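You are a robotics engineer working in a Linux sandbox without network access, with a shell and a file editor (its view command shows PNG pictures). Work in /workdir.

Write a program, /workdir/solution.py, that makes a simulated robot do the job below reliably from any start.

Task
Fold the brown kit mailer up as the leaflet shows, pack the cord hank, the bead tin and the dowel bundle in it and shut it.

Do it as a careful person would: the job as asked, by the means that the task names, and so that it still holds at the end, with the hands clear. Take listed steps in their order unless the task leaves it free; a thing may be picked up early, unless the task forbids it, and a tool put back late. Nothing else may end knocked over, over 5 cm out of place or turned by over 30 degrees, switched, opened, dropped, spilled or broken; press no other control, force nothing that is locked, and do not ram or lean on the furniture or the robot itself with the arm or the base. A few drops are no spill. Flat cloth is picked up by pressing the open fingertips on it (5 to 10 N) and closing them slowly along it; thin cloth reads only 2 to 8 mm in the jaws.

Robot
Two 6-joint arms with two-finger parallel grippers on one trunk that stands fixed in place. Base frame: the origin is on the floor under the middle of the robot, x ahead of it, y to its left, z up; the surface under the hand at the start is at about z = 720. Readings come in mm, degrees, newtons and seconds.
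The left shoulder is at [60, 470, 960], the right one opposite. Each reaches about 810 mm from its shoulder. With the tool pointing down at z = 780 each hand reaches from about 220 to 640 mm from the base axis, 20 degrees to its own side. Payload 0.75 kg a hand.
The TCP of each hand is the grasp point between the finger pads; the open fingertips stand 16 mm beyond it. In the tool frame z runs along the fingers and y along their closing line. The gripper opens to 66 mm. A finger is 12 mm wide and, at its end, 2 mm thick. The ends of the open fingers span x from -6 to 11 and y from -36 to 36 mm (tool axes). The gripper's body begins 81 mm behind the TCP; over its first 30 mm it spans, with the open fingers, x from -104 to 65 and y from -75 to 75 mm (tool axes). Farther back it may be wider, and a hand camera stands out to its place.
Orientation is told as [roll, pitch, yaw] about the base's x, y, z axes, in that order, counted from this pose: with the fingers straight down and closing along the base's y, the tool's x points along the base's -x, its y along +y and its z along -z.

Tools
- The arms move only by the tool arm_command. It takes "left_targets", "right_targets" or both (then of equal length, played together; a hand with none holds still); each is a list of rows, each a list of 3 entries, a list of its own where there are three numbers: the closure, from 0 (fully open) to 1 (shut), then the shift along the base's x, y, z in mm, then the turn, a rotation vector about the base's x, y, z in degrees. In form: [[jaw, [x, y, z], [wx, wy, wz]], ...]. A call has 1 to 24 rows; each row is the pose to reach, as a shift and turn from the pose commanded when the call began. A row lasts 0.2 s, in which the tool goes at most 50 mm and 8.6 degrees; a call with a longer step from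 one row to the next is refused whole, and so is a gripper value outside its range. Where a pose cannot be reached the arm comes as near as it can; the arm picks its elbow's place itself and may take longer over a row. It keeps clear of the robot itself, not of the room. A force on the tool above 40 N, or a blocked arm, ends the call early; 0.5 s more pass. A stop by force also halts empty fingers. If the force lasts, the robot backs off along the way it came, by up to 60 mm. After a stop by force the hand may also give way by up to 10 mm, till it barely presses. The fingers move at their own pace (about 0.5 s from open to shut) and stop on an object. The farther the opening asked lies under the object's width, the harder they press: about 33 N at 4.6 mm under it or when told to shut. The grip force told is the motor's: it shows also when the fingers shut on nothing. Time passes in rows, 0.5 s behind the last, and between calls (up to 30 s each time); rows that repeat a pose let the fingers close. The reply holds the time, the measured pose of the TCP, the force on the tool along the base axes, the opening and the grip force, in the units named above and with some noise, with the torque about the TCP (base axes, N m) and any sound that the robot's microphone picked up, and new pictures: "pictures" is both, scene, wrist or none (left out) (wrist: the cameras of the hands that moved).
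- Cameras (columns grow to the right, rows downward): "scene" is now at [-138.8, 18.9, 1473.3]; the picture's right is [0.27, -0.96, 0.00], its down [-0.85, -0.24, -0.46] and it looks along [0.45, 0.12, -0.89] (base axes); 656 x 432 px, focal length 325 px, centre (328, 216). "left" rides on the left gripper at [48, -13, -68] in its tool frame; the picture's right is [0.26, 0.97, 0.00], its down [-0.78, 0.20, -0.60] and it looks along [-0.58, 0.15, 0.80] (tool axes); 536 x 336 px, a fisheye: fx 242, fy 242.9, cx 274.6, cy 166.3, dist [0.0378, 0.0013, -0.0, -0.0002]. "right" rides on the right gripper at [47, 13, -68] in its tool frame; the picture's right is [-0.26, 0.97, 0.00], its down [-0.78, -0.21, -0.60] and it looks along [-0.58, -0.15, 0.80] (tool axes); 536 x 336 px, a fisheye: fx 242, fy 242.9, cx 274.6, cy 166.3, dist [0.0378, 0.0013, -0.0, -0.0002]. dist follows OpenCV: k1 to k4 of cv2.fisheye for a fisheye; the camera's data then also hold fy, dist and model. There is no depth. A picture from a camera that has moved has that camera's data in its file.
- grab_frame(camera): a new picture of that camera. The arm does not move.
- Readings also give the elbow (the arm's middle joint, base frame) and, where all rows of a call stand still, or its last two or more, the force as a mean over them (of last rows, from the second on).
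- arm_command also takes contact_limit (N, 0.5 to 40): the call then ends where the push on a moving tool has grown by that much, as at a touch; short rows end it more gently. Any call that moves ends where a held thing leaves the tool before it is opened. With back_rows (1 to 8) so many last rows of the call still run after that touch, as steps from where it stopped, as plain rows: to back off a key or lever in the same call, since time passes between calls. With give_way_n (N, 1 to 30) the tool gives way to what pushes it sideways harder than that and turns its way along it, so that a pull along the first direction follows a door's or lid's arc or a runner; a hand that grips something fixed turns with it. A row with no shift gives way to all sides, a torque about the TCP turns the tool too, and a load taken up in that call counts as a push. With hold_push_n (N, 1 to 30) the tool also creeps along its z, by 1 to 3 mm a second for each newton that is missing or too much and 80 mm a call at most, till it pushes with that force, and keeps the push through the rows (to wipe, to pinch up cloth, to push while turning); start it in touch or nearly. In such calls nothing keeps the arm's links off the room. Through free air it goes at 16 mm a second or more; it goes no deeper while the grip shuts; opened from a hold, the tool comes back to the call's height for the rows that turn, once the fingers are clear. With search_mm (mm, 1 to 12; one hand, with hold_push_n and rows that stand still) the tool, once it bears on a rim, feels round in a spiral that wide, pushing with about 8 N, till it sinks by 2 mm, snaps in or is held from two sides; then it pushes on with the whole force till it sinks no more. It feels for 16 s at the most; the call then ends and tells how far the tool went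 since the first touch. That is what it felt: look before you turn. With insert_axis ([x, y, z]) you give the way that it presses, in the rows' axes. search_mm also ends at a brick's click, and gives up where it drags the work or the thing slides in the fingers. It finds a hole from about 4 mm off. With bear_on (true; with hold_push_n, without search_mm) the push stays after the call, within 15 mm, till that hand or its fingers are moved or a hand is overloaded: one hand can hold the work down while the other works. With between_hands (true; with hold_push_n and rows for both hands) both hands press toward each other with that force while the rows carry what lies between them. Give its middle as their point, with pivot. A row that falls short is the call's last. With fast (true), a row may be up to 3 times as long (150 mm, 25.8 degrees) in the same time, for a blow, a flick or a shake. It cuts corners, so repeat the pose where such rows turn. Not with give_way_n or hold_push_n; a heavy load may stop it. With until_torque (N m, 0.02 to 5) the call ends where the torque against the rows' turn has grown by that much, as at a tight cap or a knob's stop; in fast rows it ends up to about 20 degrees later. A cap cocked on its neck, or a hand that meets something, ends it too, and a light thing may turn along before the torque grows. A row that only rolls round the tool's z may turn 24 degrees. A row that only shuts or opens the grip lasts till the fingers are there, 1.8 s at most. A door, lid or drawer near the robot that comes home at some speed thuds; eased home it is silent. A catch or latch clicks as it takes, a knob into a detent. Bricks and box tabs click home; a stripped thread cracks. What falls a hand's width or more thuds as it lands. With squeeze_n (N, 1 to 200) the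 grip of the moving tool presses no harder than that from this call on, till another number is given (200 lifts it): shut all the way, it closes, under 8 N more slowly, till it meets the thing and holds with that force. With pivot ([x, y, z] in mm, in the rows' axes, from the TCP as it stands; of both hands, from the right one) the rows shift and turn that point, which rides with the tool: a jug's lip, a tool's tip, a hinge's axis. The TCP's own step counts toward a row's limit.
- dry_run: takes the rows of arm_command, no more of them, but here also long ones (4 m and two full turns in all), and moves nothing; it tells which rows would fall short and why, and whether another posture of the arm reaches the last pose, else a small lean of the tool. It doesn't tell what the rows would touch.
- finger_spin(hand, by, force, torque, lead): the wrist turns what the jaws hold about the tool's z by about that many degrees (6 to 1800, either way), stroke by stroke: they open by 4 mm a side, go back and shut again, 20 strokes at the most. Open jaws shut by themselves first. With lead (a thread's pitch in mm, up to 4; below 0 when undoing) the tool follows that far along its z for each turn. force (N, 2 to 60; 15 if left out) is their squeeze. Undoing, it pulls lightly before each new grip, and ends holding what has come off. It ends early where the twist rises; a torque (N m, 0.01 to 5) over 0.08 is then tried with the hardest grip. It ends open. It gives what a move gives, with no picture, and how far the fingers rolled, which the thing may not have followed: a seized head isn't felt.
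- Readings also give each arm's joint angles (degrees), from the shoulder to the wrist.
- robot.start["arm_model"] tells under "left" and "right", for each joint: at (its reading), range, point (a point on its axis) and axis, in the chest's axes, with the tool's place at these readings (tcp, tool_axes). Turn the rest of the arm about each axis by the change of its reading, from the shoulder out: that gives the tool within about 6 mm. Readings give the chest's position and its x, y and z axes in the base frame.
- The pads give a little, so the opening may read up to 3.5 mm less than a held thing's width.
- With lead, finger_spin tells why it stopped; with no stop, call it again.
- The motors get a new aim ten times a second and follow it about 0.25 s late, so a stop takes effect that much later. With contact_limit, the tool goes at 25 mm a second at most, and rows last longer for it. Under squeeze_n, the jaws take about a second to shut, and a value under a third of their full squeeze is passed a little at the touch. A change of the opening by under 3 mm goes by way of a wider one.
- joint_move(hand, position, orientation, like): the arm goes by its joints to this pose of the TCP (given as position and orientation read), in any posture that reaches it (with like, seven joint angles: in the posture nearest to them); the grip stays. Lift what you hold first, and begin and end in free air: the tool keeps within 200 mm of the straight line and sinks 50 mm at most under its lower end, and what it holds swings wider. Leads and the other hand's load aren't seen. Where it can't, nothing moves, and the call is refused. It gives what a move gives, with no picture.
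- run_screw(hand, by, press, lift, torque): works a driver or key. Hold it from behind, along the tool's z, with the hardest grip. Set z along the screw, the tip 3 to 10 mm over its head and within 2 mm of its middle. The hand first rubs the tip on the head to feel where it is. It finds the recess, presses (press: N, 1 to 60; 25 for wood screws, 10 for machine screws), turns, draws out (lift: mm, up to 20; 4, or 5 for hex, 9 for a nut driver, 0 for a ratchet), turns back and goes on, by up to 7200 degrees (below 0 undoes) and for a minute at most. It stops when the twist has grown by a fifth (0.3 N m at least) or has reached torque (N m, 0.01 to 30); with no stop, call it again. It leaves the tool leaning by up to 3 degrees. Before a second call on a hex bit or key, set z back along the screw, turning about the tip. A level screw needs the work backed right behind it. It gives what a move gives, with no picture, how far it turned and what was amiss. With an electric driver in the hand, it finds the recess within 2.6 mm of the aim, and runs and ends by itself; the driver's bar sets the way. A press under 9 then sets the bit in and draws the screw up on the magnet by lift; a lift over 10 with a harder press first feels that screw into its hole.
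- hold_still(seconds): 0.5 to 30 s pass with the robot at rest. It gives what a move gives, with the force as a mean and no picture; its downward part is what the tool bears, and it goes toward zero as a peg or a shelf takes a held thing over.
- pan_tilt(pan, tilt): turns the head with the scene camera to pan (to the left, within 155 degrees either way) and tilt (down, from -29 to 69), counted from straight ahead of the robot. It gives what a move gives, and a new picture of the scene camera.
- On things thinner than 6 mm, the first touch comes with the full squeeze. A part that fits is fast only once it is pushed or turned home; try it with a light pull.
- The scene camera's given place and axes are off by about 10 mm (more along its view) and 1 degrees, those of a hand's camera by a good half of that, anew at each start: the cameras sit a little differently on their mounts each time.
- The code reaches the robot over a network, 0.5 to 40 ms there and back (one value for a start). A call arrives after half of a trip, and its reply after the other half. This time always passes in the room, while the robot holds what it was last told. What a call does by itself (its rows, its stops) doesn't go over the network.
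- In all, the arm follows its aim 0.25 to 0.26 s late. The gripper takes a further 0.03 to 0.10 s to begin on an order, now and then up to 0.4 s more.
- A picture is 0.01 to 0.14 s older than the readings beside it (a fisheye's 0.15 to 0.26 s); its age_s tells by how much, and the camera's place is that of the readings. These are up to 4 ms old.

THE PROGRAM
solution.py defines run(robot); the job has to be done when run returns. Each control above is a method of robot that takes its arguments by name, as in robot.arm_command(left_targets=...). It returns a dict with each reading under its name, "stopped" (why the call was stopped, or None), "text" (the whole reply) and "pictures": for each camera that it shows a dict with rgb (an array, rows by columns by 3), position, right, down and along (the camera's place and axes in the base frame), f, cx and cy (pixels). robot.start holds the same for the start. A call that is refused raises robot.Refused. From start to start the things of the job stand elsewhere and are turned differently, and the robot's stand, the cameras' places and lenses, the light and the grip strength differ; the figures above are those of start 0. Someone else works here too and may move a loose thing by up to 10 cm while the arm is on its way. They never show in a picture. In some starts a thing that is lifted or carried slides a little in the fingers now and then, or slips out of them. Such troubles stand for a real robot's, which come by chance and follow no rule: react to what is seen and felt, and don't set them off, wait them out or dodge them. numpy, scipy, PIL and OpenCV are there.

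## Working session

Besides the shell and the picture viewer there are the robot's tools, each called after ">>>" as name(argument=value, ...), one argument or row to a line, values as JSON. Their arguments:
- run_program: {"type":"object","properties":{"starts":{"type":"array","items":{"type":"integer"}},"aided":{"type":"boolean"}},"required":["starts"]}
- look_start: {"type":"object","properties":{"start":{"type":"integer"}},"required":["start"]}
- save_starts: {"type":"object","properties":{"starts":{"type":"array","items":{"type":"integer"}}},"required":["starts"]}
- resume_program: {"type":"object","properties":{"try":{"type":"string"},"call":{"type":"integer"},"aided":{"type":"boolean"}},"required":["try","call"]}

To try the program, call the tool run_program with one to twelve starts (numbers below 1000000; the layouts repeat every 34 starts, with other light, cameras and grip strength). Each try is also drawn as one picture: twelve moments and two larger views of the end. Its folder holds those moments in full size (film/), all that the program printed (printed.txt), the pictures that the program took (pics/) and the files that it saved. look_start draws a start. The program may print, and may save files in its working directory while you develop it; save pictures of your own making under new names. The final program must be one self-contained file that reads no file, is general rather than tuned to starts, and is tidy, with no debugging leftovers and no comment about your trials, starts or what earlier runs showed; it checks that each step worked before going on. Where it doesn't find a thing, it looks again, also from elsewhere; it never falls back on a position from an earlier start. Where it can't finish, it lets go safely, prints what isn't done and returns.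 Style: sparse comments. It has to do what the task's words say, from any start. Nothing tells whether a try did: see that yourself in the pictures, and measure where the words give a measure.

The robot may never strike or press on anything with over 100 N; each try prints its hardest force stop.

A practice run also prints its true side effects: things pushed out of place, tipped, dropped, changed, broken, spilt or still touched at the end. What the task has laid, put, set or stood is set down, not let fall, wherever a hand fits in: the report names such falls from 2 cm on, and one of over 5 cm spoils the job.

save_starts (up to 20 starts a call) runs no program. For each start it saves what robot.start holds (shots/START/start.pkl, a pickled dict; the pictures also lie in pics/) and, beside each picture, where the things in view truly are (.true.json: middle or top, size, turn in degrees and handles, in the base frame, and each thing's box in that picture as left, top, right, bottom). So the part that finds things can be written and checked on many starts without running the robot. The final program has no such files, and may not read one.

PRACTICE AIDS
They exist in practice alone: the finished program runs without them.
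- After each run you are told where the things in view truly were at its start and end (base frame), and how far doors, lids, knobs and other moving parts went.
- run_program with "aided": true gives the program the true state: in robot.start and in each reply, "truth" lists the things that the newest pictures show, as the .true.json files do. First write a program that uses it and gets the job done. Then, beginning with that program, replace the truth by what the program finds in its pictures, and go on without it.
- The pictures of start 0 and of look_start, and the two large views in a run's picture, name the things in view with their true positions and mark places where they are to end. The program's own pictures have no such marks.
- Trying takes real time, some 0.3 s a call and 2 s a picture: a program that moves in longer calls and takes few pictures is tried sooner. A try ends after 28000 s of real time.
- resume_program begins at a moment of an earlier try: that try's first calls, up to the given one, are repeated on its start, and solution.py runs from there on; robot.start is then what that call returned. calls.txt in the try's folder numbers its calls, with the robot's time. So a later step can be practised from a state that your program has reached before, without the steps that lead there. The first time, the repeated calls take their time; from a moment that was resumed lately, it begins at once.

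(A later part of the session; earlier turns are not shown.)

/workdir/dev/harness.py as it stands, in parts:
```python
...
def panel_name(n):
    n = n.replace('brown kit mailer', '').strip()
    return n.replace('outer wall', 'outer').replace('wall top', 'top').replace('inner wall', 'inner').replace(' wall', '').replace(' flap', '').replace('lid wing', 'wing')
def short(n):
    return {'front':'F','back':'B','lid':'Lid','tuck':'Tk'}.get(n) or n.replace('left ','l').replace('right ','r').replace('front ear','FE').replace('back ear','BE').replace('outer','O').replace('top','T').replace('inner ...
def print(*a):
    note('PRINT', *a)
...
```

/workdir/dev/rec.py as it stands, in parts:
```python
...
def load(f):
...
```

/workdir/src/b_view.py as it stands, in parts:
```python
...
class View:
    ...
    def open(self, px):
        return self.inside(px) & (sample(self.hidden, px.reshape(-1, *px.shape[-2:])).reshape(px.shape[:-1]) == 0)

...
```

View /workdir/runs/082_start14/film.png

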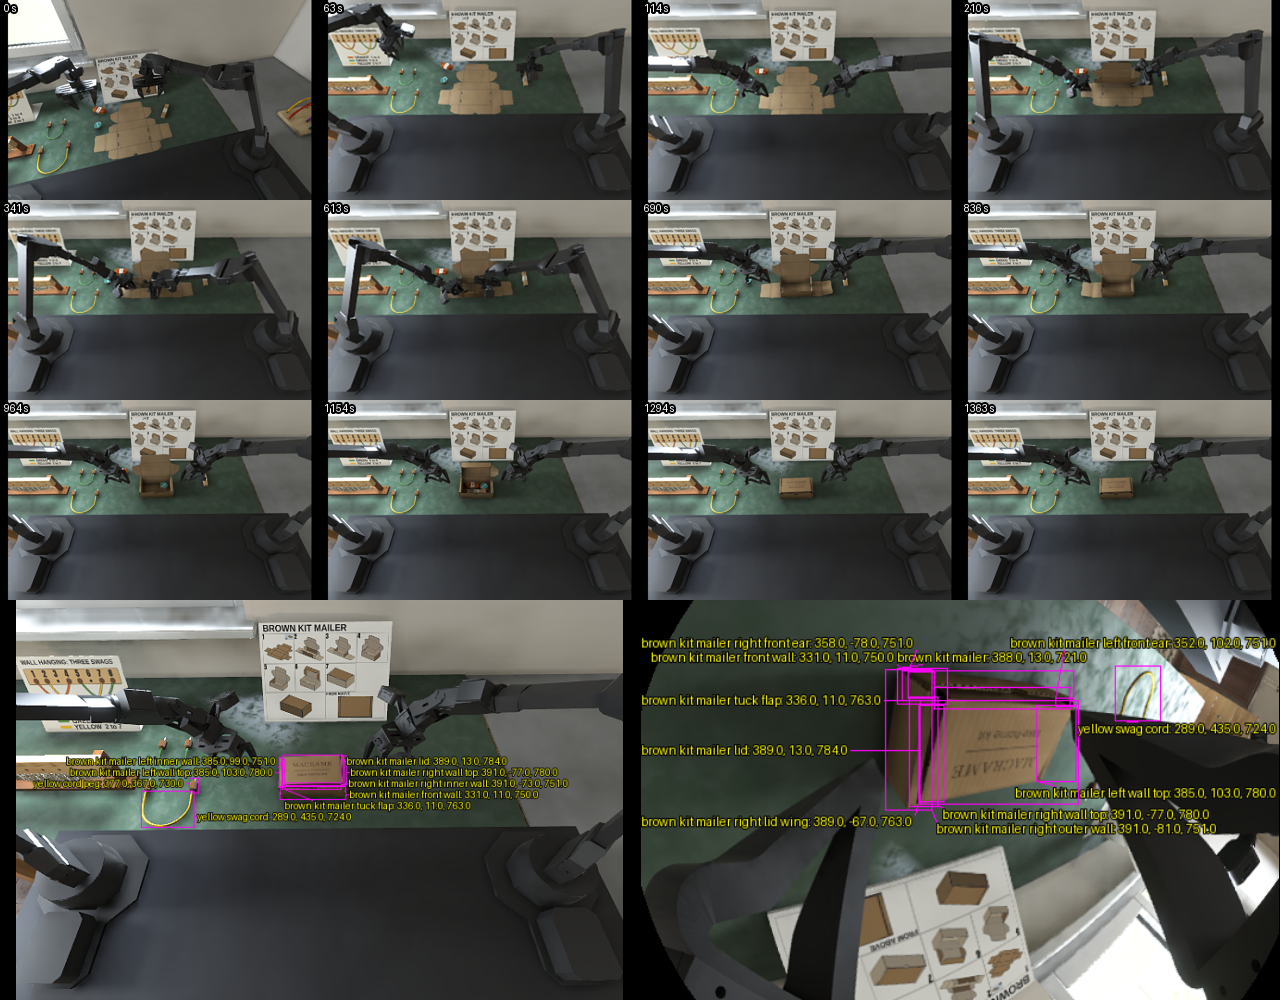

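View /workdir/start0/pics/000_scene.png

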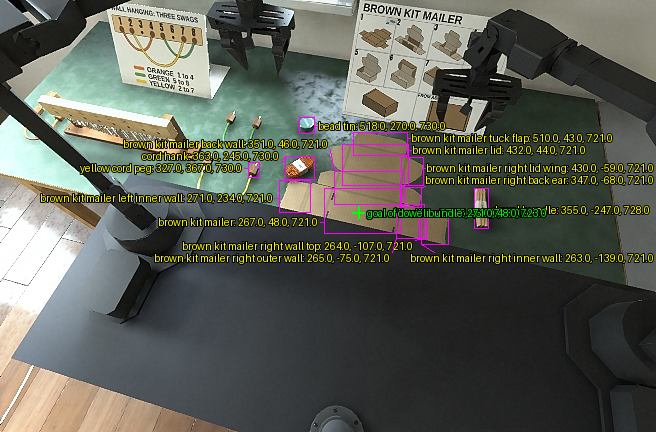

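```bash
cd /workdir && for s in 1 13 14 16 17 18 19 20; do echo "## $s"; sed -n '/== fold the wings/,$p' runs/082_start$s/out.txt | grep -v '^==' | sed -E 's/ +/ /g; s/\(the readings.*//' | cut -c1-170; done; cat dev/lg.py
```

```text
## 1
403 seen [399. 1. 1.] s0.93 B=83(85) Lid=6(3) Tk=74(77)
420 seen [400. 2. 0.] s0.94 B=82(84) Lid=6(3) lW=39(34)
433 seen [401. 1. -0.] s0.95 B=82 Lid=2(-4) lW=103(99)
447 seen [400. 0. -0.] s0.96 B=83(84) Lid=1(1) rW=38(35)
460 seen [401. 2. 0.] s0.95 B=85 Lid=-2(-4) rW=97(98)
 !! 474 ['shut:1573', 'placed:1814', 'close:1898'] ['stopped in row 2 (left hand): the held thing left the tool; the commanded pose is now the measured one']
 !! 475 ['shut:1573', 'placed:1814', 'close:1898'] ['stopped in row 2 (left hand): the held thing left the tool; the commanded pose is now the measured one']
485 seen [404. -0. -2.] s0.98 Lid=84(84) Tk=120(94)
492 seen [403. -1. -2.] s0.99 Lid=84(83) Tk=88(94)
499 seen [403. 0. -2.] s1.00 Lid=83(83) Tk=116(94)
506 seen [404. 1. -3.] s0.97 Lid=92(83) Tk=85(94)
## 13
437 seen [406. 20. 0.] s0.86 B=82(84) Lid=4(1) Tk=74(77)
451 seen [407. 20. -0.] s0.88 B=82(84) Lid=5(1) lW=36(35)
464 seen [407. 20. -1.] s0.91 B=82 Lid=1(-6) lW=98(99)
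478 seen [409. 20. -1.] s0.90 B=82(84) Lid=3(-1) rW=26(24)
491 seen [409. 20. -0.] s0.93 B=84 Lid=-2(-6) rW=99(102)
513 seen [409. 19. -1.] s1.00 Lid=83(83) Tk=112(94)
520 seen [409. 19. -1.] s1.00 Lid=83(83) Tk=111(94)
527 seen [409. 19. -1.] s1.00 Lid=83(83) Tk=112(94)
534 seen [409. 20. -1.] s1.00 Lid=83(83) Tk=112(94)
GAVE UP could not shut the lid
## 14
426 seen [396. 14. 1.] s0.97 B=85(86) Lid=4(1) Tk=72(77)
440 seen [396. 14. 1.] s0.99 B=83(85) Lid=6(1) lW=37(34)
453 seen [397. 14. 0.] s0.99 B=84 Lid=1(-6) lW=100(96)
467 seen [397. 14. 0.] s0.98 B=83(84) Lid=4(1) rW=36(34)
480 seen [398. 13. 1.] s0.98 B=84 Lid=0(-5) rW=97(97)
504 seen [393. 15. 2.] s0.99 Lid=85(84) Tk=88(94)
511 seen [392. 15. 2.] s1.00 Lid=84(84) Tk=110(94)
518 seen [392. 15. 2.] s0.99 Lid=85(84) Tk=110(94)
525 seen [392. 16. 2.] s0.99 Lid=85(84) Tk=88(94)
GAVE UP could not shut the lid
## 16
453 seen [395. -8. 2.] s0.91 B=81(83) Lid=7(2) Tk=72(77)
469 seen [396. -8. 1.] s0.92 B=81(83) Lid=7(3) lW=38(34)
482 seen [397. -8. 0.] s0.92 B=82 Lid=3(-4) lW=97(98)
496 seen [398. -8. 2.] s0.90 B=82(83) Lid=5(2) rW=33(35)
510 seen [398. -8. 2.] s0.88 B=80 Lid=6(-3) rW=95(97)
532 seen [396. -6. 3.] err [-1.4 4. -0.2] s0.94 Lid=87(84) Tk=86(93)
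## 17
417 seen [399. 2. 5.] s0.92 B=84(86) Lid=4(1) Tk=74(77)
431 seen [398. 3. 6.] s0.93 B=83(86) Lid=5(1) lW=38(33)
444 seen [399. 3. 5.] s0.95 B=83 Lid=1(-5) lW=96(97)
458 seen [398. 2. 5.] s0.94 B=83(84) Lid=1(-0) rW=37(35)
472 seen [400. 2. 6.] s0.94 B=84 Lid=-0(-5) rW=100(100)
495 seen [398. 4. 6.] s1.00 Lid=93(90) Tk=84(89)
## 18
405 seen [393. -26. 3.] s0.96 B=84(86) Lid=6(3) Tk=72(76)
419 seen [393. -25. 2.] s0.97 B=83(85) Lid=6(3) lW=37(34)
432 seen [394. -25. 2.] s0.96 B=83 Lid=2(-4) lW=94(96)
446 seen [394. -26. 2.] s0.95 B=83(84) Lid=4(2) rW=36(35)
460 seen [395. -25. 3.] s0.94 B=84 Lid=1(-4) rW=97(97)
482 seen [392. -24. 4.] s0.98 Lid=94(91) Tk=83(88)
## 19
407 seen [397. 8. 2.] s0.94 B=83(85) Lid=3(-0) Tk=74(78)
421 seen [397. 8. 2.] s0.95 B=83(84) Lid=4(1) lW=35(34)
435 seen [397. 10. 2.] s0.94 B=82 Lid=2(-5) lW=95(98)
449 seen [396. 9. 1.] s0.95 B=82(84) Lid=4(1) rW=33(34)
462 seen [397. 9. 2.] s0.93 B=82 Lid=1(-5) rW=93(96)
 !! 474 ['shut:1573', 'placed:1814', 'close:1898'] ['stopped in row 2 (left hand): the held thing left the tool; the commanded pose is now the measured one']
485 seen [392. 10. 4.] s0.96 Lid=57(54) Tk=38(38)
505 seen [391. 10. 5.] s0.96 Lid=57(54) Tk=37(37)
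524 seen [391. 8. 4.] s0.97 Lid=57(54) Tk=37(36)
543 seen [391. 8. 4.] s0.94 Lid=57(54) Tk=37(36)
GAVE UP could not shut the lid
## 20
468 seen [402. -34. 3.] s0.92 B=83(85) Lid=8(6) Tk=75(76)
482 seen [402. -33. 2.] s0.92 B=82(85) Lid=9(6) lW=36(33)
496 seen [403. -33. 2.] s0.89 B=81 Lid=7(-0) lW=98(96)
511 seen [403. -33. 2.] s0.88 B=82(84) Lid=7(4) rW=34(35)
525 seen [403. -34. 3.] s0.87 B=81 Lid=7(0) rW=94(99)
 !! 535 ['shut:1573', 'placed:1814', 'close:1898'] ['stopped in row 3 (left hand): the held thing left the tool; the commanded pose is now the measured one']
 !! 539 ['shut:1573', 'placed:1814', 'close:1898'] ['stopped in row 2 (left hand): the held thing left the tool; the commanded pose is now the measured one']
 !! 540 ['shut:1573', 'placed:1814', 'close:1898'] ['stopped in row 1 (left hand): the held thing left the tool; the commanded pose is now the measured one']
 !! 541 ['shut:1573', 'placed:1814', 'close:1898'] ['stopped in row 1 (left hand): the held thing left the tool; the commanded pose is now the measured one']
 !! 542 ['shut:1573', 'placed:1814', 'close:1898'] ['stopped in row 1 (left hand): the held thing left the tool; the commanded pose is now the measured one']
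 !! 543 ['shut:1573', 'placed:1814', 'close:1898'] ['stopped in row 1 (left hand): the held thing left the tool; the commanded pose is now the measured one']
553 seen [403. -32. 3.] s0.96 Lid=98(91) Tk=80(88)
#!/usr/bin/env python3
"lg.py run from to [angles regex]: call by call"
import sys,glob,pickle,re,numpy as np
np.set_printoptions(precision=1,suppress=True,linewidth=200)
src=open('/workdir/dev/harness.py').read(); exec(src[src.index('def panel_name'):src.index('def print')])
d=sorted(glob.glob('/workdir/runs/%s*'%sys.argv[1]),key=len)[0]; a,b=int(sys.argv[2]),int(sys.argv[3]); pat=sys.argv[4] if len(sys.argv)>4 else '.'
for e in pickle.load(open(d+'/log.pkl','rb')):
    if not a<=e['n']<=b: continue
    s='%d %s'%(e['n'],'<'.join(w if i==0 or 1 else w for i,w in enumerate([w for w in e['where'] if not w.startswith(('reach','views','lift'))][:1])))
    for h,(p,aim,f,gap,moved) in e['tips'].items():
        if moved or e['k']=='hold_still': s+=' %s(%.0f %.0f %.1f)e(%.0f %.0f %.0f)f(%.0f %.0f %.0f)g%.0f'%(h[0].upper(),*p,*(p-aim),*f,gap)
    t=e['truth'].get('brown kit mailer')
    if t: s+=' box %d %d %d %d/%d'%(*t['centre'],t['yaw']+90,t['tilt'])
    for n,t in sorted(e['truth'].items()):
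        k=short(panel_name(n)) if 'now' in t else ''.join(w[0] for w in n.split())
        if 'now' in t and re.fullmatch(pat,k) and abs(t['now'])>.6: s+=' %s=%.0f'%(k,t['now'])
        elif 'now' not in t and pat!='.' and re.fullmatch(pat,k): s+=' %s=%s'%(k,(*map(int,t['centre']),int(t['yaw']),int(t['tilt'])))
    print(s,*[x for x in e['ex'] if x])
```

```bash
cd /workdir && python3 dev/lg.py 082_start19 463 486 '.' | cut -c1-260; python3 dev/lg.py 082_start14 481 504 '.' | cut -c1-260
```

```text
463 travel:1004 L(-3 121 208.9)e(-100 -12 32)f(-8 4 1)g66 R(-43 -119 130.7)e(-30 -28 36)f(-6 -6 2)g0 box 393 8 721 2/0 F=86
464 travel:1004 L(98 133 175.3)e(0 1 -1)f(-12 3 2)g66 R(-14 -91 94.8)e(-1 -1 -0)f(-6 -7 3)g0 box 393 8 721 2/0 B=84 F=86
465 press_ridge:1477 R(-14 -89 71.5)e(-1 1 -1)f(1 1 4)g0 box 393 8 721 2/0 B=84 F=86
466 press_ridge:1478 R(-15 -91 61.8)e(-2 -0 -1)f(2 2 8)g0 box 393 8 721 2/0 B=84 F=86
467 press_ridge:1482 R(-15 -91 61.5)e(-2 -1 -1)f(7 4 16)g0 box 393 8 721 2/0 B=84 F=86
468 shut:1569 L(73 85 161.6)e(-1 -0 -1)f(2 0 3)g66 box 393 8 721 2/0 F=86
469 shut:1570 L(57 55 148.0)e(-2 0 -5)f(-10 5 4)g66 box 393 8 722 2/0 F=86
470 shut:1573 L(44 56 149.8)e(5 1 5)f(13 -5 -0)g41 box 392 8 721 3/0 F=86
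471 shut:1573 L(16 57 140.3)e(4 2 6)f(10 -6 -4)g37 box 392 8 721 3/0 F=86
472 shut:1573 L(-0 57 129.0)e(6 2 8)f(8 -3 -0)g39 box 391 8 721 3/0
473 shut:1573 L(-12 56 113.0)e(7 1 8)f(4 -3 1)g39 box 389 8 721 4/0
474 shut:1573 L(-21 55 95.9)e(4 -0 4)f(-3 0 -1)g39 box 389 9 721 4/0 stopped in row 2 (left hand): the held thing left the tool; the commanded pose is now the measured one
475 shut:1573 L(-22 55 96.2)e(3 -0 4)f(1 -1 4)g39 R(-16 -91 60.9)e(-3 -1 -2)f(1 -1 17)g0 box 388 9 721 4/0
476 shut:1573 L(-29 54 80.4)e(1 -1 5)f(-0 1 8)g39 box 389 9 721 4/0
477 shut:1574 L(-43 57 80.6)e(5 2 4)f(-0 0 -2)g62 box 389 9 721 4/0
478 shut:1575 L(-47 53 69.5)e(5 -2 8)f(-3 4 13)g62 box 389 9 721 4/0
479 shut:1576 L(-48 55 67.6)e(4 -0 6)f(4 -3 15)g62 box 389 9 721 4/0
480 shut:1577 L(-50 56 65.0)e(2 1 4)f(1 -1 16)g62 R(-16 -91 60.6)e(-3 -0 -2)f(1 -2 17)g0 box 388 9 721 4/0
481 shut:1579 L(-45 54 96.7)e(-0 -1 4)f(0 -1 -8)g62 box 388 9 721 4/0
482 unpin:1046 R(-11 -110 97.0)e(2 0 4)f(8 6 -5)g0 box 388 9 721 4/0
483 travel:1004 L(-80 123 165.7)e(-5 -20 -11)f(7 -6 -3)g65 R(-36 -127 127.9)e(39 16 -49)f(8 7 -3)g66 box 388 9 721 4/0
484 travel:1004 L(-75 143 179.7)e(-0 -0 3)f(7 -5 -3)g65 R(-74 -143 179.3)e(1 0 2)f(7 6 -3)g66 box 388 9 721 4/0
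485 look_down:1069 box 388 9 721 4/0
486 travel:1004 L(-48 133 155.5)e(-25 0 4)f(-2 -0 3)g65 R(-50 -125 144.6)e(-37 -35 50)f(-6 -4 2)g0 box 388 9 721 4/0
481 travel:1004 L(-0 120 211.4)e(-95 -13 34)f(-9 3 0)g66 R(-42 -119 133.8)e(-29 -29 39)f(-6 -6 0)g0 box 392 11 721 0/0 F=86
482 travel:1004 L(97 133 176.9)e(2 0 -0)f(-12 3 3)g66 R(-12 -90 96.1)e(1 0 1)f(-3 -4 2)g0 box 392 11 721 0/0 B=84 F=86
483 press_ridge:1477 R(-13 -90 71.9)e(0 1 -0)f(2 1 4)g0 box 392 11 721 0/0 B=84 F=86
484 press_ridge:1478 R(-15 -91 61.8)e(-2 -1 -1)f(-1 -2 9)g0 box 392 11 721 0/0 B=84 F=86
485 press_ridge:1482 R(-15 -91 61.8)e(-2 -1 -1)f(-3 -6 19)g0 box 392 11 721 0/0 B=84 F=86
486 shut:1569 L(69 86 157.6)e(-2 1 -5)f(5 -2 1)g66 box 392 11 721 0/0 F=86
487 shut:1569 L(73 85 165.9)e(2 -1 3)f(2 -2 -6)g66 box 392 11 721 0/0 B=84 F=86
488 shut:1569 L(72 85 165.5)e(1 -1 3)f(13 -5 -6)g66 box 392 11 721 0/0 B=84 F=86
489 shut:1570 L(54 52 154.3)e(-2 -3 1)f(-3 1 4)g66 box 392 11 721 0/0 F=86
490 shut:1573 L(41 55 150.1)e(2 0 5)f(10 -4 -4)g40 box 392 11 721 0/0 F=86
491 shut:1573 L(15 57 138.6)e(3 2 4)f(10 -5 -0)g39 box 390 12 721 1/0 F=86
492 shut:1573 L(-1 55 129.2)e(5 0 8)f(7 -3 -0)g39 box 390 12 721 1/0
493 shut:1573 L(-16 54 113.5)e(2 -1 8)f(6 -2 0)g38 box 389 12 721 2/0
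494 shut:1573 L(-26 52 97.2)e(-1 -3 5)f(1 1 7)g38 box 389 12 721 2/0
495 shut:1573 L(-33 52 79.7)e(-2 -3 5)f(1 -1 9)g38 box 389 12 721 2/0
496 shut:1574 L(-42 55 82.6)e(6 0 6)f(0 -0 -1)g65 box 389 12 721 2/0
497 shut:1575 L(-53 55 63.1)e(-1 -0 2)f(-3 3 12)g64 box 388 12 721 2/0
498 shut:1576 L(-54 55 62.1)e(-2 -0 1)f(2 -2 16)g64 box 388 12 721 2/0
499 shut:1577 L(-55 55 61.9)e(-3 0 1)f(1 -1 16)g64 R(-16 -90 61.8)e(-3 1 -1)f(0 -2 19)g0 box 388 12 721 2/0
500 shut:1579 L(-46 54 92.3)e(-1 -1 -0)f(-1 0 -7)g64 box 388 12 721 2/0
501 unpin:1046 R(-12 -110 94.2)e(1 0 1)f(7 7 -6)g0 box 388 12 721 2/0
502 travel:1004 L(-79 124 163.9)e(-4 -19 -13)f(8 -5 -4)g64 R(-36 -127 123.0)e(39 16 -54)f(6 5 -5)g66 box 388 12 721 2/0
503 travel:1004 L(-74 144 177.2)e(1 1 0)f(7 -5 -3)g64 R(-75 -144 177.2)e(0 -1 0)f(6 7 -3)g66 box 388 12 721 2/0
504 look_down:1069 box 388 12 721 2/0 B=91 F=84
```

```bash
cd /workdir && cat > tmp/fin.py <<'E'
import sys,glob,pickle
src=open('/workdir/dev/harness.py').read(); exec(src[src.index('def panel_name'):src.index('def print')])
for d in sorted(glob.glob('/workdir/runs/%s*'%sys.argv[1])):
    T={}
    for e in pickle.load(open(d+'/log.pkl','rb')):
        for n,t in e['truth'].items(): T[n]=dict(t,n=e['n'])
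    last=e['n']
    print(d[-11:], ' '.join('%s=%.1f%s'%(short(panel_name(n)),t['now'],'' if t['n']>last-8 else '*') for n,t in sorted(T.items()) if 'now' in t and 'mailer' in n))
E
python3 tmp/fin.py 082; python3 tmp/fin.py 079; python3 tmp/fin.py 08[01]; cat runs/082_start17/calls.txt | tail -3; ls runs/082_start17/pics | tail -8; python3 -c "
import pickle
for s in (14,19,13,1):print(s,sorted(pickle.load(open('/workdir/runs/082_start%d/cps.pkl'%s,'rb')))[-14:])"
```

```text
/082_start1 B=91.3 F=83.9 lBE=89.4* lFE=89.4 lI=90.6* lW=98.7 lO=89.5 lT=88.6 Lid=83.1 rBE=89.5* rFE=89.4 rI=90.9* rW=97.8 rO=89.5 rT=88.3 Tk=94.1
082_start13 B=91.3* F=83.8 lBE=89.4* lFE=89.4 lI=91.0* lW=98.7 lO=89.5 lT=88.2 Lid=83.1 rBE=89.5* rFE=89.4 rI=94.8* rW=101.7 rO=89.5 rT=84.5 Tk=94.1
082_start14 B=91.3* F=84.1 lBE=89.4* lFE=89.4 lI=90.4 lW=94.6 lO=89.5 lT=88.9 Lid=83.7 rBE=89.5* rFE=89.4 rI=89.4 rW=96.6 rO=89.5 rT=89.9 Tk=93.8
082_start16 B=83.4* F=83.2 lBE=89.4* lFE=89.7 lI=94.7 lW=95.2 lO=89.5 lT=84.6 Lid=84.0 rBE=89.5 rFE=89.4 rI=98.0 rW=97.2 rO=89.6 rT=81.2 Tk=93.4
082_start17 B=91.3 F=84.6 lBE=89.4* lFE=89.4 lI=87.6 lW=96.5 lO=89.5 lT=91.7 Lid=90.4 rBE=89.5 rFE=89.6 rI=87.6 rW=99.7 rO=89.5 rT=91.7 Tk=89.0
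082_start18 B=91.3 F=84.0 lBE=89.4* lFE=89.4 lI=90.8 lW=95.4 lO=89.5 lT=88.5 Lid=91.1 rBE=89.5 rFE=89.8 rI=90.4 rW=97.2 rO=89.5 rT=88.9 Tk=88.3
082_start19 B=83.7* F=83.9 lBE=89.4* lFE=89.4 lI=92.8* lW=96.1 lO=89.5 lT=86.4 Lid=54.3 rBE=89.5* rFE=89.5 rI=91.1* rW=95.8 rO=89.5 rT=88.3 Tk=36.2
082_start20 B=91.3 F=83.9 lBE=89.4* lFE=89.5 lI=89.7 lW=96.3 lO=89.5 lT=89.6 Lid=91.2 rBE=89.5 rFE=89.5 rI=91.6 rW=99.1 rO=89.5 rT=87.6 Tk=88.2
/079_start9 B=91.3 F=83.8 lBE=89.4* lFE=89.4 lI=90.7 lW=91.5 lO=89.5 lT=88.6 Lid=91.2 rBE=89.4* rFE=89.4 rI=91.2 rW=89.2 rO=89.5 rT=88.0 Tk=88.3
/080_start1 B=-0.0* F=0.1 lBE=0.0 lFE=0.0 lI=0.3 lW=0.0* lO=0.0 lT=-0.3 Lid=-0.0* rBE=0.0 rFE=0.0 rI=0.1 rW=0.0 rO=0.0 rT=-0.1
080_start10 B=34.2 F=0.1 lBE=0.1 lFE=0.0 lI=0.5 lW=0.2* lO=0.1 lT=-0.5 Lid=7.6 rBE=0.1 rFE=0.0 rI=-0.0 rW=9.9 rO=0.0 rT=0.8 Tk=0.1
080_start12 B=34.2 F=0.1 lBE=0.1 lFE=0.0 lI=0.2 lW=0.3* lO=0.0 lT=-0.1 Lid=7.9 rBE=0.0 rFE=0.0 rI=0.5 rW=9.6 rO=0.1 rT=-0.4 Tk=0.2
/080_start2 B=-0.0* F=0.0 lBE=0.0 lFE=0.0 lI=0.1 lW=0.0 lO=0.0 lT=-0.2 Lid=0.0* rBE=0.0 rFE=0.0 rI=0.1 rW=0.0 rO=0.0 rT=-0.1 Tk=0.0*
/080_start3 B=0.0 F=0.2 lBE=0.2 lFE=0.2 lI=0.5 lW=0.2* lO=0.4 lT=-0.5 Lid=-0.0 rBE=0.0 rFE=0.0 rI=0.2 rW=3.1 rO=0.1 rT=-0.2 Tk=0.1
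/080_start5 B=36.3 F=0.1 lBE=0.1 lFE=0.0 lI=0.3 lW=0.3* lO=0.2 lT=-0.3 Lid=6.9 rBE=0.0 rFE=0.0 rI=0.3 rW=10.9 rO=0.6 rT=-0.4 Tk=0.2
/080_start6 B=0.0 F=0.2 lBE=0.3 lFE=0.0 lI=0.1 lW=0.7* lO=0.7 lT=-0.1 Lid=-0.0 rBE=0.0 rFE=0.2 rI=0.3 rW=6.2 rO=0.4 rT=-0.3 Tk=0.2
/080_start8 B=0.0 F=0.0 lBE=0.1 lFE=0.0 lI=0.2 lW=0.2* lO=0.1 lT=-0.2 Lid=-0.1 rBE=0.0 rFE=0.0 rI=0.5 rW=1.7 rO=0.3 rT=-0.5 Tk=0.1
/081_start1 B=0.0 F=0.1 lBE=0.1 lFE=0.0 lI=0.2 lW=0.2 lO=0.1 lT=-0.2 Lid=-0.0 rBE=0.0 rFE=0.0 rI=0.1 rW=0.1 rO=0.0 rT=-0.1 Tk=0.1
081_start10 B=91.3* F=84.7 lBE=89.5* lFE=89.4 lI=91.2 lW=2.6 lO=89.5 lT=88.1 Lid=1.5 rBE=89.5* rFE=89.7 rI=91.7 rW=-1.9 rO=89.5 rT=87.6 Tk=75.9
081_start12 B=91.3 F=84.1 lBE=89.5* lFE=89.4 lI=89.3 lW=2.7 lO=89.5 lT=90.0 Lid=1.4 rBE=89.5* rFE=89.4 rI=89.3 rW=-2.3 rO=89.5 rT=90.0 Tk=76.1
/081_start2 B=91.3 F=83.7 lBE=89.5* lFE=89.5 lI=92.4 lW=3.4 lO=89.5 lT=86.8 Lid=2.9 rBE=89.5* rFE=89.7 rI=94.7 rW=-2.1 rO=89.5 rT=84.6 Tk=76.3
/081_start3 B=91.3 F=84.0 lBE=89.4* lFE=89.4 lI=91.7 lW=2.6 lO=89.5 lT=87.6 Lid=1.5 rBE=89.5* rFE=89.5 rI=90.5 rW=-1.7 rO=89.5 rT=88.7 Tk=77.1
/081_start5 B=91.3* F=84.9 lBE=89.5* lFE=89.4 lI=91.4 lW=1.2 lO=89.5 lT=87.9 Lid=1.5 rBE=89.5* rFE=89.6 rI=91.5 rW=-1.7 rO=89.5 rT=87.8 Tk=76.2
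/081_start6 B=91.3 F=84.1 lBE=89.5* lFE=89.4 lI=89.8 lW=2.0 lO=89.5 lT=89.5 Lid=1.5 rBE=89.5* rFE=89.4 rI=90.2 rW=-2.1 rO=89.5 rT=89.1 Tk=76.6
/081_start8 B=91.3 F=83.7 lBE=89.5* lFE=89.5 lI=91.4 lW=3.2 lO=89.5 lT=87.9 Lid=1.5 rBE=89.5* rFE=89.4 rI=97.1 rW=-1.9 rO=89.6 rT=82.1 Tk=75.8
493 1243.3 s arm_command
494 1246.8 s arm_command
495 1246.8 s grab_frame
513_scene.json
513_scene.png
535_left.json
535_left.png
535_right.json
535_right.png
536_scene.json
536_scene.png
14 [358, 366, 380, 394, 410, 426, 440, 453, 467, 480, 504, 511, 518, 525]
19 [337, 345, 360, 376, 390, 407, 421, 435, 449, 462, 485, 505, 524, 543]
13 [369, 378, 392, 406, 421, 437, 451, 464, 478, 491, 513, 520, 527, 534]
1 [336, 344, 358, 372, 386, 403, 420, 433, 447, 460, 485, 492, 499, 506]
```

```bash
cd /workdir && for a in "19 468 481" "14 489 500" "17 481 492" "1 469 482" "20 533 549"; do set -- $a; echo "# $1"; python3 dev/lg.py 082_start$1 $2 $3 'Lid|Tk|B|F|lW|rW' | sed -E 's/stopped in row.*/STOP/; s/ R\([^g]*g0//' | cut -c1-170; done
```

```text
# 19
468 shut:1569 L(73 85 161.6)e(-1 -0 -1)f(2 0 3)g66 box 393 8 721 2/0 F=86 lW=98 Lid=-1 rW=96 Tk=78
469 shut:1570 L(57 55 148.0)e(-2 0 -5)f(-10 5 4)g66 box 393 8 722 2/0 F=86 lW=98 rW=96 Tk=80
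470 shut:1573 L(44 56 149.8)e(5 1 5)f(13 -5 -0)g41 box 392 8 721 3/0 F=86 lW=98 Lid=10 rW=96 Tk=98
471 shut:1573 L(16 57 140.3)e(4 2 6)f(10 -6 -4)g37 box 392 8 721 3/0 F=86 lW=98 Lid=15 rW=96 Tk=112
472 shut:1573 L(-0 57 129.0)e(6 2 8)f(8 -3 -0)g39 box 391 8 721 3/0 lW=98 Lid=26 rW=96 Tk=115
473 shut:1573 L(-12 56 113.0)e(7 1 8)f(4 -3 1)g39 box 389 8 721 4/0 lW=96 Lid=35 rW=96 Tk=126
474 shut:1573 L(-21 55 95.9)e(4 -0 4)f(-3 0 -1)g39 box 389 9 721 4/0 lW=97 Lid=50 rW=96 Tk=126 STOP
475 shut:1573 L(-22 55 96.2)e(3 -0 4)f(1 -1 4)g39 box 388 9 721 4/0 lW=96 rW=96 Tk=126
476 shut:1573 L(-29 54 80.4)e(1 -1 5)f(-0 1 8)g39 box 389 9 721 4/0 lW=96 rW=96
477 shut:1574 L(-43 57 80.6)e(5 2 4)f(-0 0 -2)g62 box 389 9 721 4/0 lW=96 rW=96
478 shut:1575 L(-47 53 69.5)e(5 -2 8)f(-3 4 13)g62 box 389 9 721 4/0 lW=96 rW=96
479 shut:1576 L(-48 55 67.6)e(4 -0 6)f(4 -3 15)g62 box 389 9 721 4/0 lW=96 rW=96
480 shut:1577 L(-50 56 65.0)e(2 1 4)f(1 -1 16)g62 box 388 9 721 4/0 lW=96 rW=96
481 shut:1579 L(-45 54 96.7)e(-0 -1 4)f(0 -1 -8)g62 box 388 9 721 4/0 lW=96 rW=96 Tk=38
# 14
489 shut:1570 L(54 52 154.3)e(-2 -3 1)f(-3 1 4)g66 box 392 11 721 0/0 F=86 lW=95 Lid=1 rW=97 Tk=77
490 shut:1573 L(41 55 150.1)e(2 0 5)f(10 -4 -4)g40 box 392 11 721 0/0 F=86 lW=95 Lid=9 rW=97 Tk=98
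491 shut:1573 L(15 57 138.6)e(3 2 4)f(10 -5 -0)g39 box 390 12 721 1/0 F=86 lW=95 Lid=12 rW=97 Tk=115
492 shut:1573 L(-1 55 129.2)e(5 0 8)f(7 -3 -0)g39 box 390 12 721 1/0 lW=95 Lid=25 rW=97 Tk=118
493 shut:1573 L(-16 54 113.5)e(2 -1 8)f(6 -2 0)g38 box 389 12 721 2/0 lW=95 Lid=38 rW=97 Tk=123
494 shut:1573 L(-26 52 97.2)e(-1 -3 5)f(1 1 7)g38 box 389 12 721 2/0 lW=95 rW=97 Tk=124
495 shut:1573 L(-33 52 79.7)e(-2 -3 5)f(1 -1 9)g38 box 389 12 721 2/0 lW=95 rW=97
496 shut:1574 L(-42 55 82.6)e(6 0 6)f(0 -0 -1)g65 box 389 12 721 2/0 lW=95 rW=97
497 shut:1575 L(-53 55 63.1)e(-1 -0 2)f(-3 3 12)g64 box 388 12 721 2/0 lW=95 rW=97
498 shut:1576 L(-54 55 62.1)e(-2 -0 1)f(2 -2 16)g64 box 388 12 721 2/0 lW=95 rW=97
499 shut:1577 L(-55 55 61.9)e(-3 0 1)f(1 -1 16)g64 box 388 12 721 2/0 lW=95 rW=97
500 shut:1579 L(-46 54 92.3)e(-1 -1 -0)f(-1 0 -7)g64 box 388 12 721 2/0 lW=95 rW=97
# 17
481 shut:1573 L(44 56 152.4)e(5 1 7)f(10 -5 -3)g38 box 392 0 721 6/0 F=85 lW=97 Lid=8 rW=100 Tk=97
482 shut:1573 L(17 56 143.8)e(5 1 9)f(6 -3 -3)g38 box 391 0 721 6/0 F=85 lW=96 Lid=13 rW=100 Tk=109
483 shut:1573 L(-1 55 130.5)e(6 0 10)f(6 -4 0)g39 box 391 0 721 6/0 lW=96 Lid=25 rW=100 Tk=114
484 shut:1573 L(-17 53 111.0)e(1 -2 5)f(-0 1 8)g40 box 391 0 721 6/0 lW=96 Lid=42 rW=100 Tk=116
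485 shut:1573 L(-25 53 97.5)e(-0 -2 5)f(-1 2 8)g40 box 391 0 721 6/0 lW=96 Lid=53 rW=100 Tk=116
486 shut:1573 L(-32 52 79.5)e(-2 -3 4)f(0 -1 6)g39 box 391 0 721 6/0 lW=96 rW=100
487 shut:1574 L(-41 56 83.7)e(8 1 7)f(2 -0 -2)g65 box 391 0 721 6/0 lW=96 rW=100 Tk=100
488 shut:1575 L(-50 57 63.0)e(2 2 2)f(-4 2 7)g64 box 391 0 721 6/0 lW=96 rW=101
489 shut:1576 L(-52 57 62.2)e(0 2 1)f(-0 -0 15)g64 box 391 0 721 6/0 lW=96 rW=100
490 shut:1577 L(-53 57 61.9)e(-1 2 0)f(0 -0 15)g64 box 391 0 721 6/0 lW=96 rW=100
491 shut:1579 L(-43 56 95.8)e(1 1 3)f(0 0 -7)g64 box 391 0 721 6/0 lW=96 rW=100
492 unpin:1046 box 391 0 721 6/0 lW=96 Lid=90 rW=100
# 1
469 shut:1573 L(43 56 151.5)e(4 1 6)f(12 -6 -4)g38 box 395 -1 721 1/0 F=84 lW=99 Lid=10 rW=98 Tk=98
470 shut:1573 L(18 57 140.5)e(6 2 6)f(8 -5 -4)g37 box 394 0 721 1/0 F=84 lW=99 Lid=12 rW=98 Tk=115
471 shut:1573 L(-0 57 128.6)e(6 2 8)f(8 -3 0)g40 box 394 0 721 1/0 lW=99 Lid=24 rW=98 Tk=116
472 shut:1573 L(-14 56 113.9)e(4 1 8)f(3 2 2)g39 box 395 -1 721 1/0 lW=99 Lid=39 rW=98 Tk=116
473 shut:1573 L(-23 55 97.0)e(2 -0 5)f(-2 3 9)g38 box 396 -1 721 0/0 lW=99 rW=98 Tk=116
474 shut:1573 L(-27 55 92.3)e(4 0 17)f(-1 -1 0)g39 box 395 0 721 0/0 lW=99 rW=98 Tk=115 STOP
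475 shut:1573 L(-28 55 92.2)e(3 0 17)f(-2 2 -1)g36 box 397 -1 721 -1/0 lW=99 rW=98 Tk=111 STOP
476 shut:1573 L(-27 53 79.7)e(3 -2 5)f(1 -1 4)g41 box 399 -2 721 -2/0 lW=99 rW=98
477 shut:1574 L(-40 57 81.4)e(8 2 5)f(-1 0 -2)g65 box 399 -2 721 -2/0 lW=99 rW=98 Tk=99
478 shut:1575 L(-49 57 61.5)e(3 2 0)f(-6 4 8)g64 box 399 -2 721 -2/0 lW=99 rW=98
479 shut:1576 L(-50 56 60.7)e(2 1 -1)f(3 -1 13)g64 box 399 -2 721 -2/0 lW=99 rW=98
480 shut:1577 L(-52 57 60.4)e(-0 2 -1)f(1 -1 13)g64 box 399 -2 721 -2/0 lW=99 rW=98
481 shut:1579 L(-42 55 93.3)e(3 -0 1)f(-1 1 -7)g64 box 399 -2 721 -2/0 lW=99 rW=98
482 unpin:1046 box 399 -2 721 -2/0 lW=99 rW=98 Tk=94
# 20
533 shut:1573 L(35 55 148.8)e(3 0 5)f(10 -6 -2)g38 box 391 -38 721 3/0 F=85 lW=96 Lid=16 rW=99 Tk=106
534 shut:1573 L(16 56 140.0)e(4 1 6)f(7 -6 0)g40 box 390 -38 721 3/0 F=85 lW=96 Lid=17 rW=99 Tk=113
535 shut:1573 L(14 57 142.9)e(21 2 22)f(-6 5 5)g42 box 389 -38 721 4/0 F=85 lW=96 Lid=14 rW=99 Tk=112 STOP
536 shut:1573 L(-4 55 128.3)e(2 0 7)f(0 -0 3)g40 box 387 -38 721 5/0 lW=96 Lid=29 rW=99 Tk=116
537 shut:1573 L(-18 54 110.8)e(0 -1 5)f(1 3 4)g39 box 389 -38 721 4/0 lW=96 Lid=45 rW=99 Tk=116
538 shut:1573 L(-28 53 91.7)e(-3 -2 -1)f(1 -2 6)g38 box 389 -38 721 4/0 lW=96 rW=99 Tk=115
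539 shut:1573 L(-31 54 76.9)e(-1 -1 2)f(0 0 -0)g39 box 389 -38 721 4/0 lW=96 rW=99 STOP
540 shut:1573 L(-31 53 81.1)e(-1 -2 6)f(1 1 2)g39 box 389 -38 721 4/0 lW=96 rW=99 STOP
541 shut:1573 L(-27 53 82.3)e(3 -2 7)f(1 -0 2)g39 box 391 -38 721 3/0 lW=96 rW=99 Tk=116 STOP
542 shut:1573 L(-29 53 80.1)e(1 -2 5)f(-1 3 3)g38 box 391 -38 721 3/0 lW=96 rW=99 STOP
543 shut:1573 L(-29 53 80.2)e(1 -2 5)f(0 1 2)g38 box 391 -38 721 3/0 lW=96 rW=99 STOP
544 shut:1573 L(-29 53 79.9)e(1 -2 5)f(2 -3 2)g38 box 391 -38 721 3/0 lW=96 rW=99
545 shut:1574 L(-45 58 80.3)e(4 3 4)f(-0 0 -3)g64 box 391 -38 721 3/0 lW=96 rW=99
546 shut:1575 L(-51 56 64.2)e(1 1 3)f(-4 3 11)g64 box 391 -38 721 3/0 lW=96 rW=99
547 shut:1576 L(-52 57 63.3)e(-0 2 2)f(2 -4 16)g64 box 391 -38 721 3/0 lW=96 rW=99
548 shut:1577 L(-54 57 63.0)e(-2 2 2)f(1 -1 17)g64 box 391 -38 721 3/0 lW=96 rW=99
549 shut:1579 L(-45 57 92.9)e(-0 2 0)f(-1 -0 -6)g64 box 391 -38 721 2/0 lW=96 rW=99
```

```bash
cd /workdir && for s in 14 16 20; do grep -n -B2 -A3 -i "out of reach\|fell short" runs/082_start$s/out.txt | cut -c1-420; done; python3 dev/lg.py 082_start14 256 280 'xx' | cut -c1-200; grep -n "def \|^class " dev/model.py dev/dry.py; cat tmp/ed.py
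```

```text
16-== turn in the ears  call 170 clock 452 real 456
17-192 seen [404.  15.   3.]  s0.92 F=83(84) B=75(75) rFE=91(90) rBE=87(88)
18:   !! 204 ['reach:261', 'turn_ears:1371', 'placed:1814'] ["left hand out of reach, approached as far as the arm can: row 4 (row 4: the arm would meet the robot's body; short by 5.0 mm and 1.0 degrees)"]
19:PRINT turn in the left ears: an arm fell short
20-209 seen [404.  15.   2.]  s0.94 F=83(84) B=80(79) Tk=-10(0) lFE=-8(-10) lBE=85(86)
21-223 seen [405.  15.   2.]  s0.92 F=81(84) B=80(79) lFE=88(87) lBE=86(86)
22-238 seen [405.  15.   2.]  s0.90 F=88(88) B=86(86) Tk=-10(0)
15-== turn in the ears  call 160 clock 403 real 411
16-183 seen [405. -20.   3.]  s0.86 F=78(79) B=72(74) rFE=92(92) rBE=84(85)
17:   !! 195 ['reach:261', 'turn_ears:1371', 'placed:1814'] ["left hand out of reach, approached as far as the arm can: row 5 (row 5: the arm would meet the robot's body; short by 14.0 mm and 1.0 degrees)"]
18:PRINT turn in the left ears: an arm fell short
19-200 seen [406. -19.   3.]  s0.86 F=78(79) B=75(76) lFE=-1(-1) lBE=85(86)
20-215 seen [406. -19.   3.]  s0.86 F=78(80) B=74(76) lFE=86(88) lBE=85(86)
21-231 seen [406. -19.   3.]  s0.87 F=85(83) B=84(85)
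17-201 seen [407. -24.   3.] err [-4.1  1.2  0.5] s0.92 F=80(80) B=68(71) rFE=96(97) rBE=66(67)
18-214 seen [407. -24.   3.]  s0.92 F=80(80) B=65(67) rFE=97(97) rBE=85(86)
19:   !! 226 ['reach:261', 'turn_ears:1371', 'placed:1814'] ["left hand out of reach, approached as far as the arm can: row 4 (row 4: the arm would meet the robot's body; short by 5.0 mm and 1.0 degrees)"]
20:PRINT turn in the left ears: an arm fell short
21-231 seen [408. -24.   3.]  s0.94 F=80(80) B=76(79) lFE=-5(-7) lBE=62(62)
22-250 seen [408. -24.   3.]  s0.95 F=85(83) B=72(74) lFE=94(93) lBE=88(88)
23-266 seen [408. -24.   3.]  s0.92 F=89(87) B=84(85)
256 travel:1004 L(-37 97 134.2)e(-37 59 44)f(-6 5 2)g0 R(0 -209 66.6)e(0 -1 -1)f(-6 -1 3)g60 box 400 13 721 2/0
257 travel:1004 L(1 38 90.3)e(1 0 0)f(-6 8 1)g0 R(1 -209 66.8)e(1 -1 -0)f(-5 -1 4)g60 box 400 13 721 2/0
258 hold:1011 L(-0 37 11.5)e(-0 -1 1)f(-1 4 3)g0 box 400 13 721 2/0
259 hold:1012 L(-1 37 3.7)e(-1 -1 1)f(3 -6 26)g0 box 400 13 721 2/0
260 crease_side:1402 R(-1 -203 26.1)e(-1 -0 -0)f(-5 -3 5)g60 box 400 13 721 2/0
261 crease_side:1403 R(-1 -180 26.9)e(-1 -0 -1)f(2 0 -7)g60 box 400 13 721 2/0
262 crease_side:1404 R(-0 -111 99.0)e(-0 2 0)f(1 -2 -5)g60 box 400 13 721 2/0
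263 crease_side:1406 R(-0 -55 83.5)e(-0 -2 -0)f(-12 -12 19)g58 box 400 13 721 2/0
264 crease_side:1407 L(-1 37 3.6)e(-1 -0 1)f(2 -3 22)g0 R(0 -55 83.4)e(0 -2 -1)f(-12 -11 18)g58 box 400 13 721 2/0
265 crease_side:1408 R(0 -148 95.2)e(0 0 -1)f(0 1 3)g60 box 400 13 721 2/0
266 unpin:1046 L(-1 47 88.2)e(-1 -1 0)f(6 -9 -5)g0 box 401 13 721 2/0
267 travel:1004 L(-39 105 134.4)e(36 -38 -43)f(7 -8 -4)g66 R(-76 -143 175.6)e(-1 -0 -1)f(6 5 -3)g66 box 401 13 721 2/0
268 travel:1004 L(-75 144 175.4)e(0 1 -2)f(6 -7 -5)g66 R(-76 -143 175.8)e(-1 -0 -1)f(6 4 -4)g66 box 401 13 721 2/0
269 look_down:1069 box 401 13 721 2/0
270 travel:1004 L(-37 97 133.0)e(-37 59 43)f(-5 7 1)g0 R(-3 -164 74.8)e(1 0 -1)f(-5 -2 4)g60 box 401 13 721 2/0
271 travel:1004 L(-1 37 90.3)e(-1 -1 0)f(-5 7 3)g0 R(-3 -164 74.8)e(1 0 -1)f(-5 -3 4)g60 box 401 13 721 2/0
272 hold:1011 L(-2 37 10.1)e(-2 -1 0)f(-5 7 4)g0 box 401 13 721 2/0
273 hold:1012 L(-0 36 3.5)e(-0 -2 1)f(3 -1 26)g0 box 401 13 721 2/0
274 roll_over:1428 R(-5 -124 51.8)e(-1 0 0)f(-6 -4 6)g60 box 401 13 721 2/0
275 roll_over:1429 R(-4 -80 73.2)e(-0 -1 0)f(-9 -10 6)g60 box 401 13 721 2/0
276 roll_over:1431 R(1 -76 32.0)e(5 -1 3)f(3 0 4)g41 box 401 13 721 2/0
277 unpin:1046 L(1 59 87.5)e(1 -1 -0)f(6 -9 -5)g0 box 398 21 721 1/0
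278 roll_over:1434 R(-8 -74 27.4)e(-4 9 5)f(-5 -7 5)g25 box 398 25 721 1/0
279 latch:1451 R(-6 -85 29.6)e(-2 3 0)f(7 10 -6)g16 box 400 17 722 2/1
280 latch:1453 R(-4 -89 30.6)e(-0 2 1)f(6 9 -5)g13 box 401 14 723 2/1
dev/model.py:5:def note(*a): print(*a)
dev/model.py:6:def loft(secs):
dev/model.py:9:def parts(hand,gap):
dev/model.py:21:def surface(V,d=4.):
dev/model.py:29:def cloud(hand,w):
dev/model.py:33:def to_panel(P,name,place):
dev/model.py:41:class FakeArm(Arm):
dev/model.py:42:    def __init__(s,n): s.name,s.side,s.offset=n,SIDE[n],np.zeros(6)
dev/model.py:43:class FakeJob(Job):
dev/model.py:44:    def __init__(s,box): s.box=box; s.hands={h:FakeArm(h) for h in SIDE}
dev/model.py:45:def check(J,ways,angles={},lim=10,tag=''):
dev/model.py:62:def draw(J,ways,angles={},size=330,k=.62,extra=()):
dev/model.py:78:def gaps(J,h,w,angles,skip=()):
dev/model.py:91:def rank(J,h,make,options,skip=(),top=6,other=None):
dev/dry.py:5:class Fake:
dev/dry.py:7:    def __init__(s,st): s.start=st; s.r=dict(st); s.clock=0; s.n=0; s.out=[]; s.stuck={}
dev/dry.py:8:    def arm_command(s,**kw):
dev/dry.py:24:    def hold_still(s,seconds): s.clock+=seconds; return dict(s.r,stopped=None,text='')
dev/dry.py:25:class Dry(Job):
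dev/dry.py:26:    def views(s,goals): s.travel(goals); return []
dev/dry.py:27:    def look_down(s): return None
dev/dry.py:28:    def fit(s,views,changed): return s.box,s.angles
dev/dry.py:29:    def locate(s,name,views): pass
dev/dry.py:30:    def route(s,hand,goal,others):
dev/dry.py:35:    def pry(s,hand,x,crease,length,top,force):
dev/dry.py:37:    def withdraw(s): raise RuntimeError(traceback.format_exc()[-700:])
dev/dry.py:38:    def park(s,name,busy):
dev/dry.py:40:    def put(s,hand,name,way,above):
def sub(f,a,b,n=1):
    f='/workdir/'+(f if '/' in f else 'src/'+[x for x in __import__('os').listdir('/workdir/src') if x.startswith(f)][0])
    s=open(f).read(); assert s.count(a)==n,(f,a,s.count(a)); open(f,'w').write(s.replace(a,b))
def between(f,a,b,new):
    f='/workdir/'+(f if '/' in f else 'src/'+[x for x in __import__('os').listdir('/workdir/src') if x.startswith(f)][0])
    s=open(f).read(); i=s.index(a); j=s.index(b,i) if b else len(s); open(f,'w').write(s[:i]+new+s[j:])
```

```bash
cd /workdir && python3 dev/lg.py 082_start14 200 205 'xx' | cut -c1-200; python3 dev/lg.py 082_start14 210 214 'xx' | cut -c1-200; python3 - <<'E'
import pickle,numpy as np
np.set_printoptions(precision=1,suppress=True,linewidth=200)
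for s,ns in ((14,(202,203,204,211,212,213,214)),(16,(193,194,195,202,203,204,205))):
  L={e['n']:e for e in pickle.load(open('/workdir/runs/082_start%d/log.pkl'%s,'rb'))}
  for n in ns:
    e=L[n]; print(s,n,e['where'][:2],e['joints']['left']['q'],e['joints']['left']['aim'],e['joints']['left']['rows'],e['joints']['left']['drift'])
E
```

```text
200 turn_ears:1372 L(8 95 18.0)e(-9 -10 -4)f(2 1 -7)g0 box 399 13 721 2/0
201 turn_ears:1375 L(21 57 7.1)e(-7 -5 -6)f(-5 5 5)g0 box 399 13 721 2/0
202 turn_ears:1376 L(22 55 6.0)e(-6 -6 -7)f(-4 4 4)g0 R(-0 -37 3.7)e(-0 1 1)f(2 2 25)g0 box 399 12 721 2/0
203 turn_ears:1377 L(8 163 38.8)e(-7 -7 -6)f(5 -4 -8)g0 box 399 12 721 2/0
204 turn_ears:1371 L(-84 167 35.0)e(-3 46 20)f(4 -3 -8)g0 box 399 12 721 2/0 left hand out of reach, approached as far as the arm can: row 4 (row 4: the arm would meet the robot's body; short by 5.0 m
205 withdraw:1061 L(-86 208 95.5)e(-1 0 4)f(4 -3 -6)g0 box 399 12 721 2/0
210 travel:1004 L(-97 146 110.1)e(-15 -29 70)f(0 -2 4)g0 R(-28 -87 124.9)e(-28 -49 35)f(-7 -6 1)g0 box 399 13 721 2/0
211 travel:1004 L(-84 175 43.2)e(-2 0 3)f(2 -2 2)g0 R(-0 -39 90.4)e(-0 -1 0)f(-7 -7 4)g0 box 399 13 721 2/0
212 hold:1011 R(-1 -38 9.6)e(-1 0 -0)f(-7 -6 4)g0 box 399 13 721 2/0
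213 hold:1012 R(-0 -37 3.7)e(-0 1 1)f(2 1 28)g0 box 399 13 721 2/0
214 turn_ears:1371 L(-83 120 17.8)e(-1 -0 3)f(-3 3 5)g0 box 399 13 721 2/0
14 202 ['turn_ears:1376', 'placed:1814'] [ 40.6  44.8 108.1 120.5  29.3 107.5] [ 39.1  44.  108.4 117.9  30.2 109.2] 0 [-7.5 -7.4 -2. ]
14 203 ['turn_ears:1377', 'placed:1814'] [ 27.6  33.4 126.8 114.6  37.6 100.7] [ 25.6  32.6 126.2 110.   38.1 103.7] 6 [-7.5 -7.4 -2. ]
14 204 ['reach:261', 'turn_ears:1371'] [ 31.1  30.5 136.9 108.7  42.4 102.8] [ 37.7  36.6 129.2 113.1  41.  105. ] 7 [-7.5 -7.4 -2. ]
14 211 ['travel:1004', 'hold:1010'] [ 28.2  29.3 137.1 103.2  44.1 105. ] [ 28.4  29.7 136.7 103.5  43.4 105.3] 18 [ 0.2 -0.4 -1. ]
14 212 ['hold:1011', 'pin_base:1353'] [ 28.2  29.4 137.2 103.3  44.1 105. ] [ 28.4  29.7 136.7 103.5  43.4 105.3] 0 [ 0.8 -0.4 -1.9]
14 213 ['hold:1012', 'pin_base:1353'] [ 28.2  29.4 137.2 103.4  44.1 105. ] [ 28.4  29.7 136.7 103.5  43.4 105.3] 0 [ 0.8 -0.4 -1.9]
14 214 ['reach:261', 'turn_ears:1371'] [ 37.2  36.5 129.3 112.   42.1 104.8] [ 37.5  36.7 129.1 112.5  41.1 105.2] 4 [ 0.8 -0.4 -1.9]
16 193 ['turn_ears:1376', 'placed:1814'] [ 43.6  46.1 103.4 122.8  25.8 115.1] [ 42.1  45.7 103.5 119.7  26.6 116.9] 0 [-7.6 -7.5  2. ]
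16 194 ['turn_ears:1377', 'placed:1814'] [ 32.1  33.7 123.9 118.9  34.6 107.2] [ 30.2  33.5 123.4 115.5  35.2 109.3] 6 [-7.6 -7.5  2. ]
16 195 ['reach:261', 'turn_ears:1371'] [ 37.1  30.7 133.3 114.2  40.  110.3] [ 41.   37.6 125.  115.9  38.3 112.8] 7 [-7.6 -7.5  2. ]
16 202 ['travel:1004', 'hold:1010'] [ 33.9  31.  133.4 109.3  41.1 112. ] [ 33.7  30.5 133.5 109.   40.9 112.2] 17 [ 0.7 -0.3  1.1]
16 203 ['hold:1011', 'pin_base:1353'] [ 33.9  31.  133.5 109.5  41.1 112.1] [ 33.7  30.5 133.5 109.   40.9 112.2] 0 [1.3 0.1 1.9]
16 204 ['hold:1012', 'pin_base:1353'] [ 33.9  31.1 133.5 109.6  41.1 111.9] [ 33.7  30.5 133.5 109.   40.9 112.2] 0 [1.3 0.1 1.9]
16 205 ['reach:261', 'turn_ears:1371'] [ 40.7  37.9 125.1 114.8  38.6 113.6] [ 40.7  37.7 124.6 115.   38.3 113.2] 4 [1.3 0.1 1.9]
```

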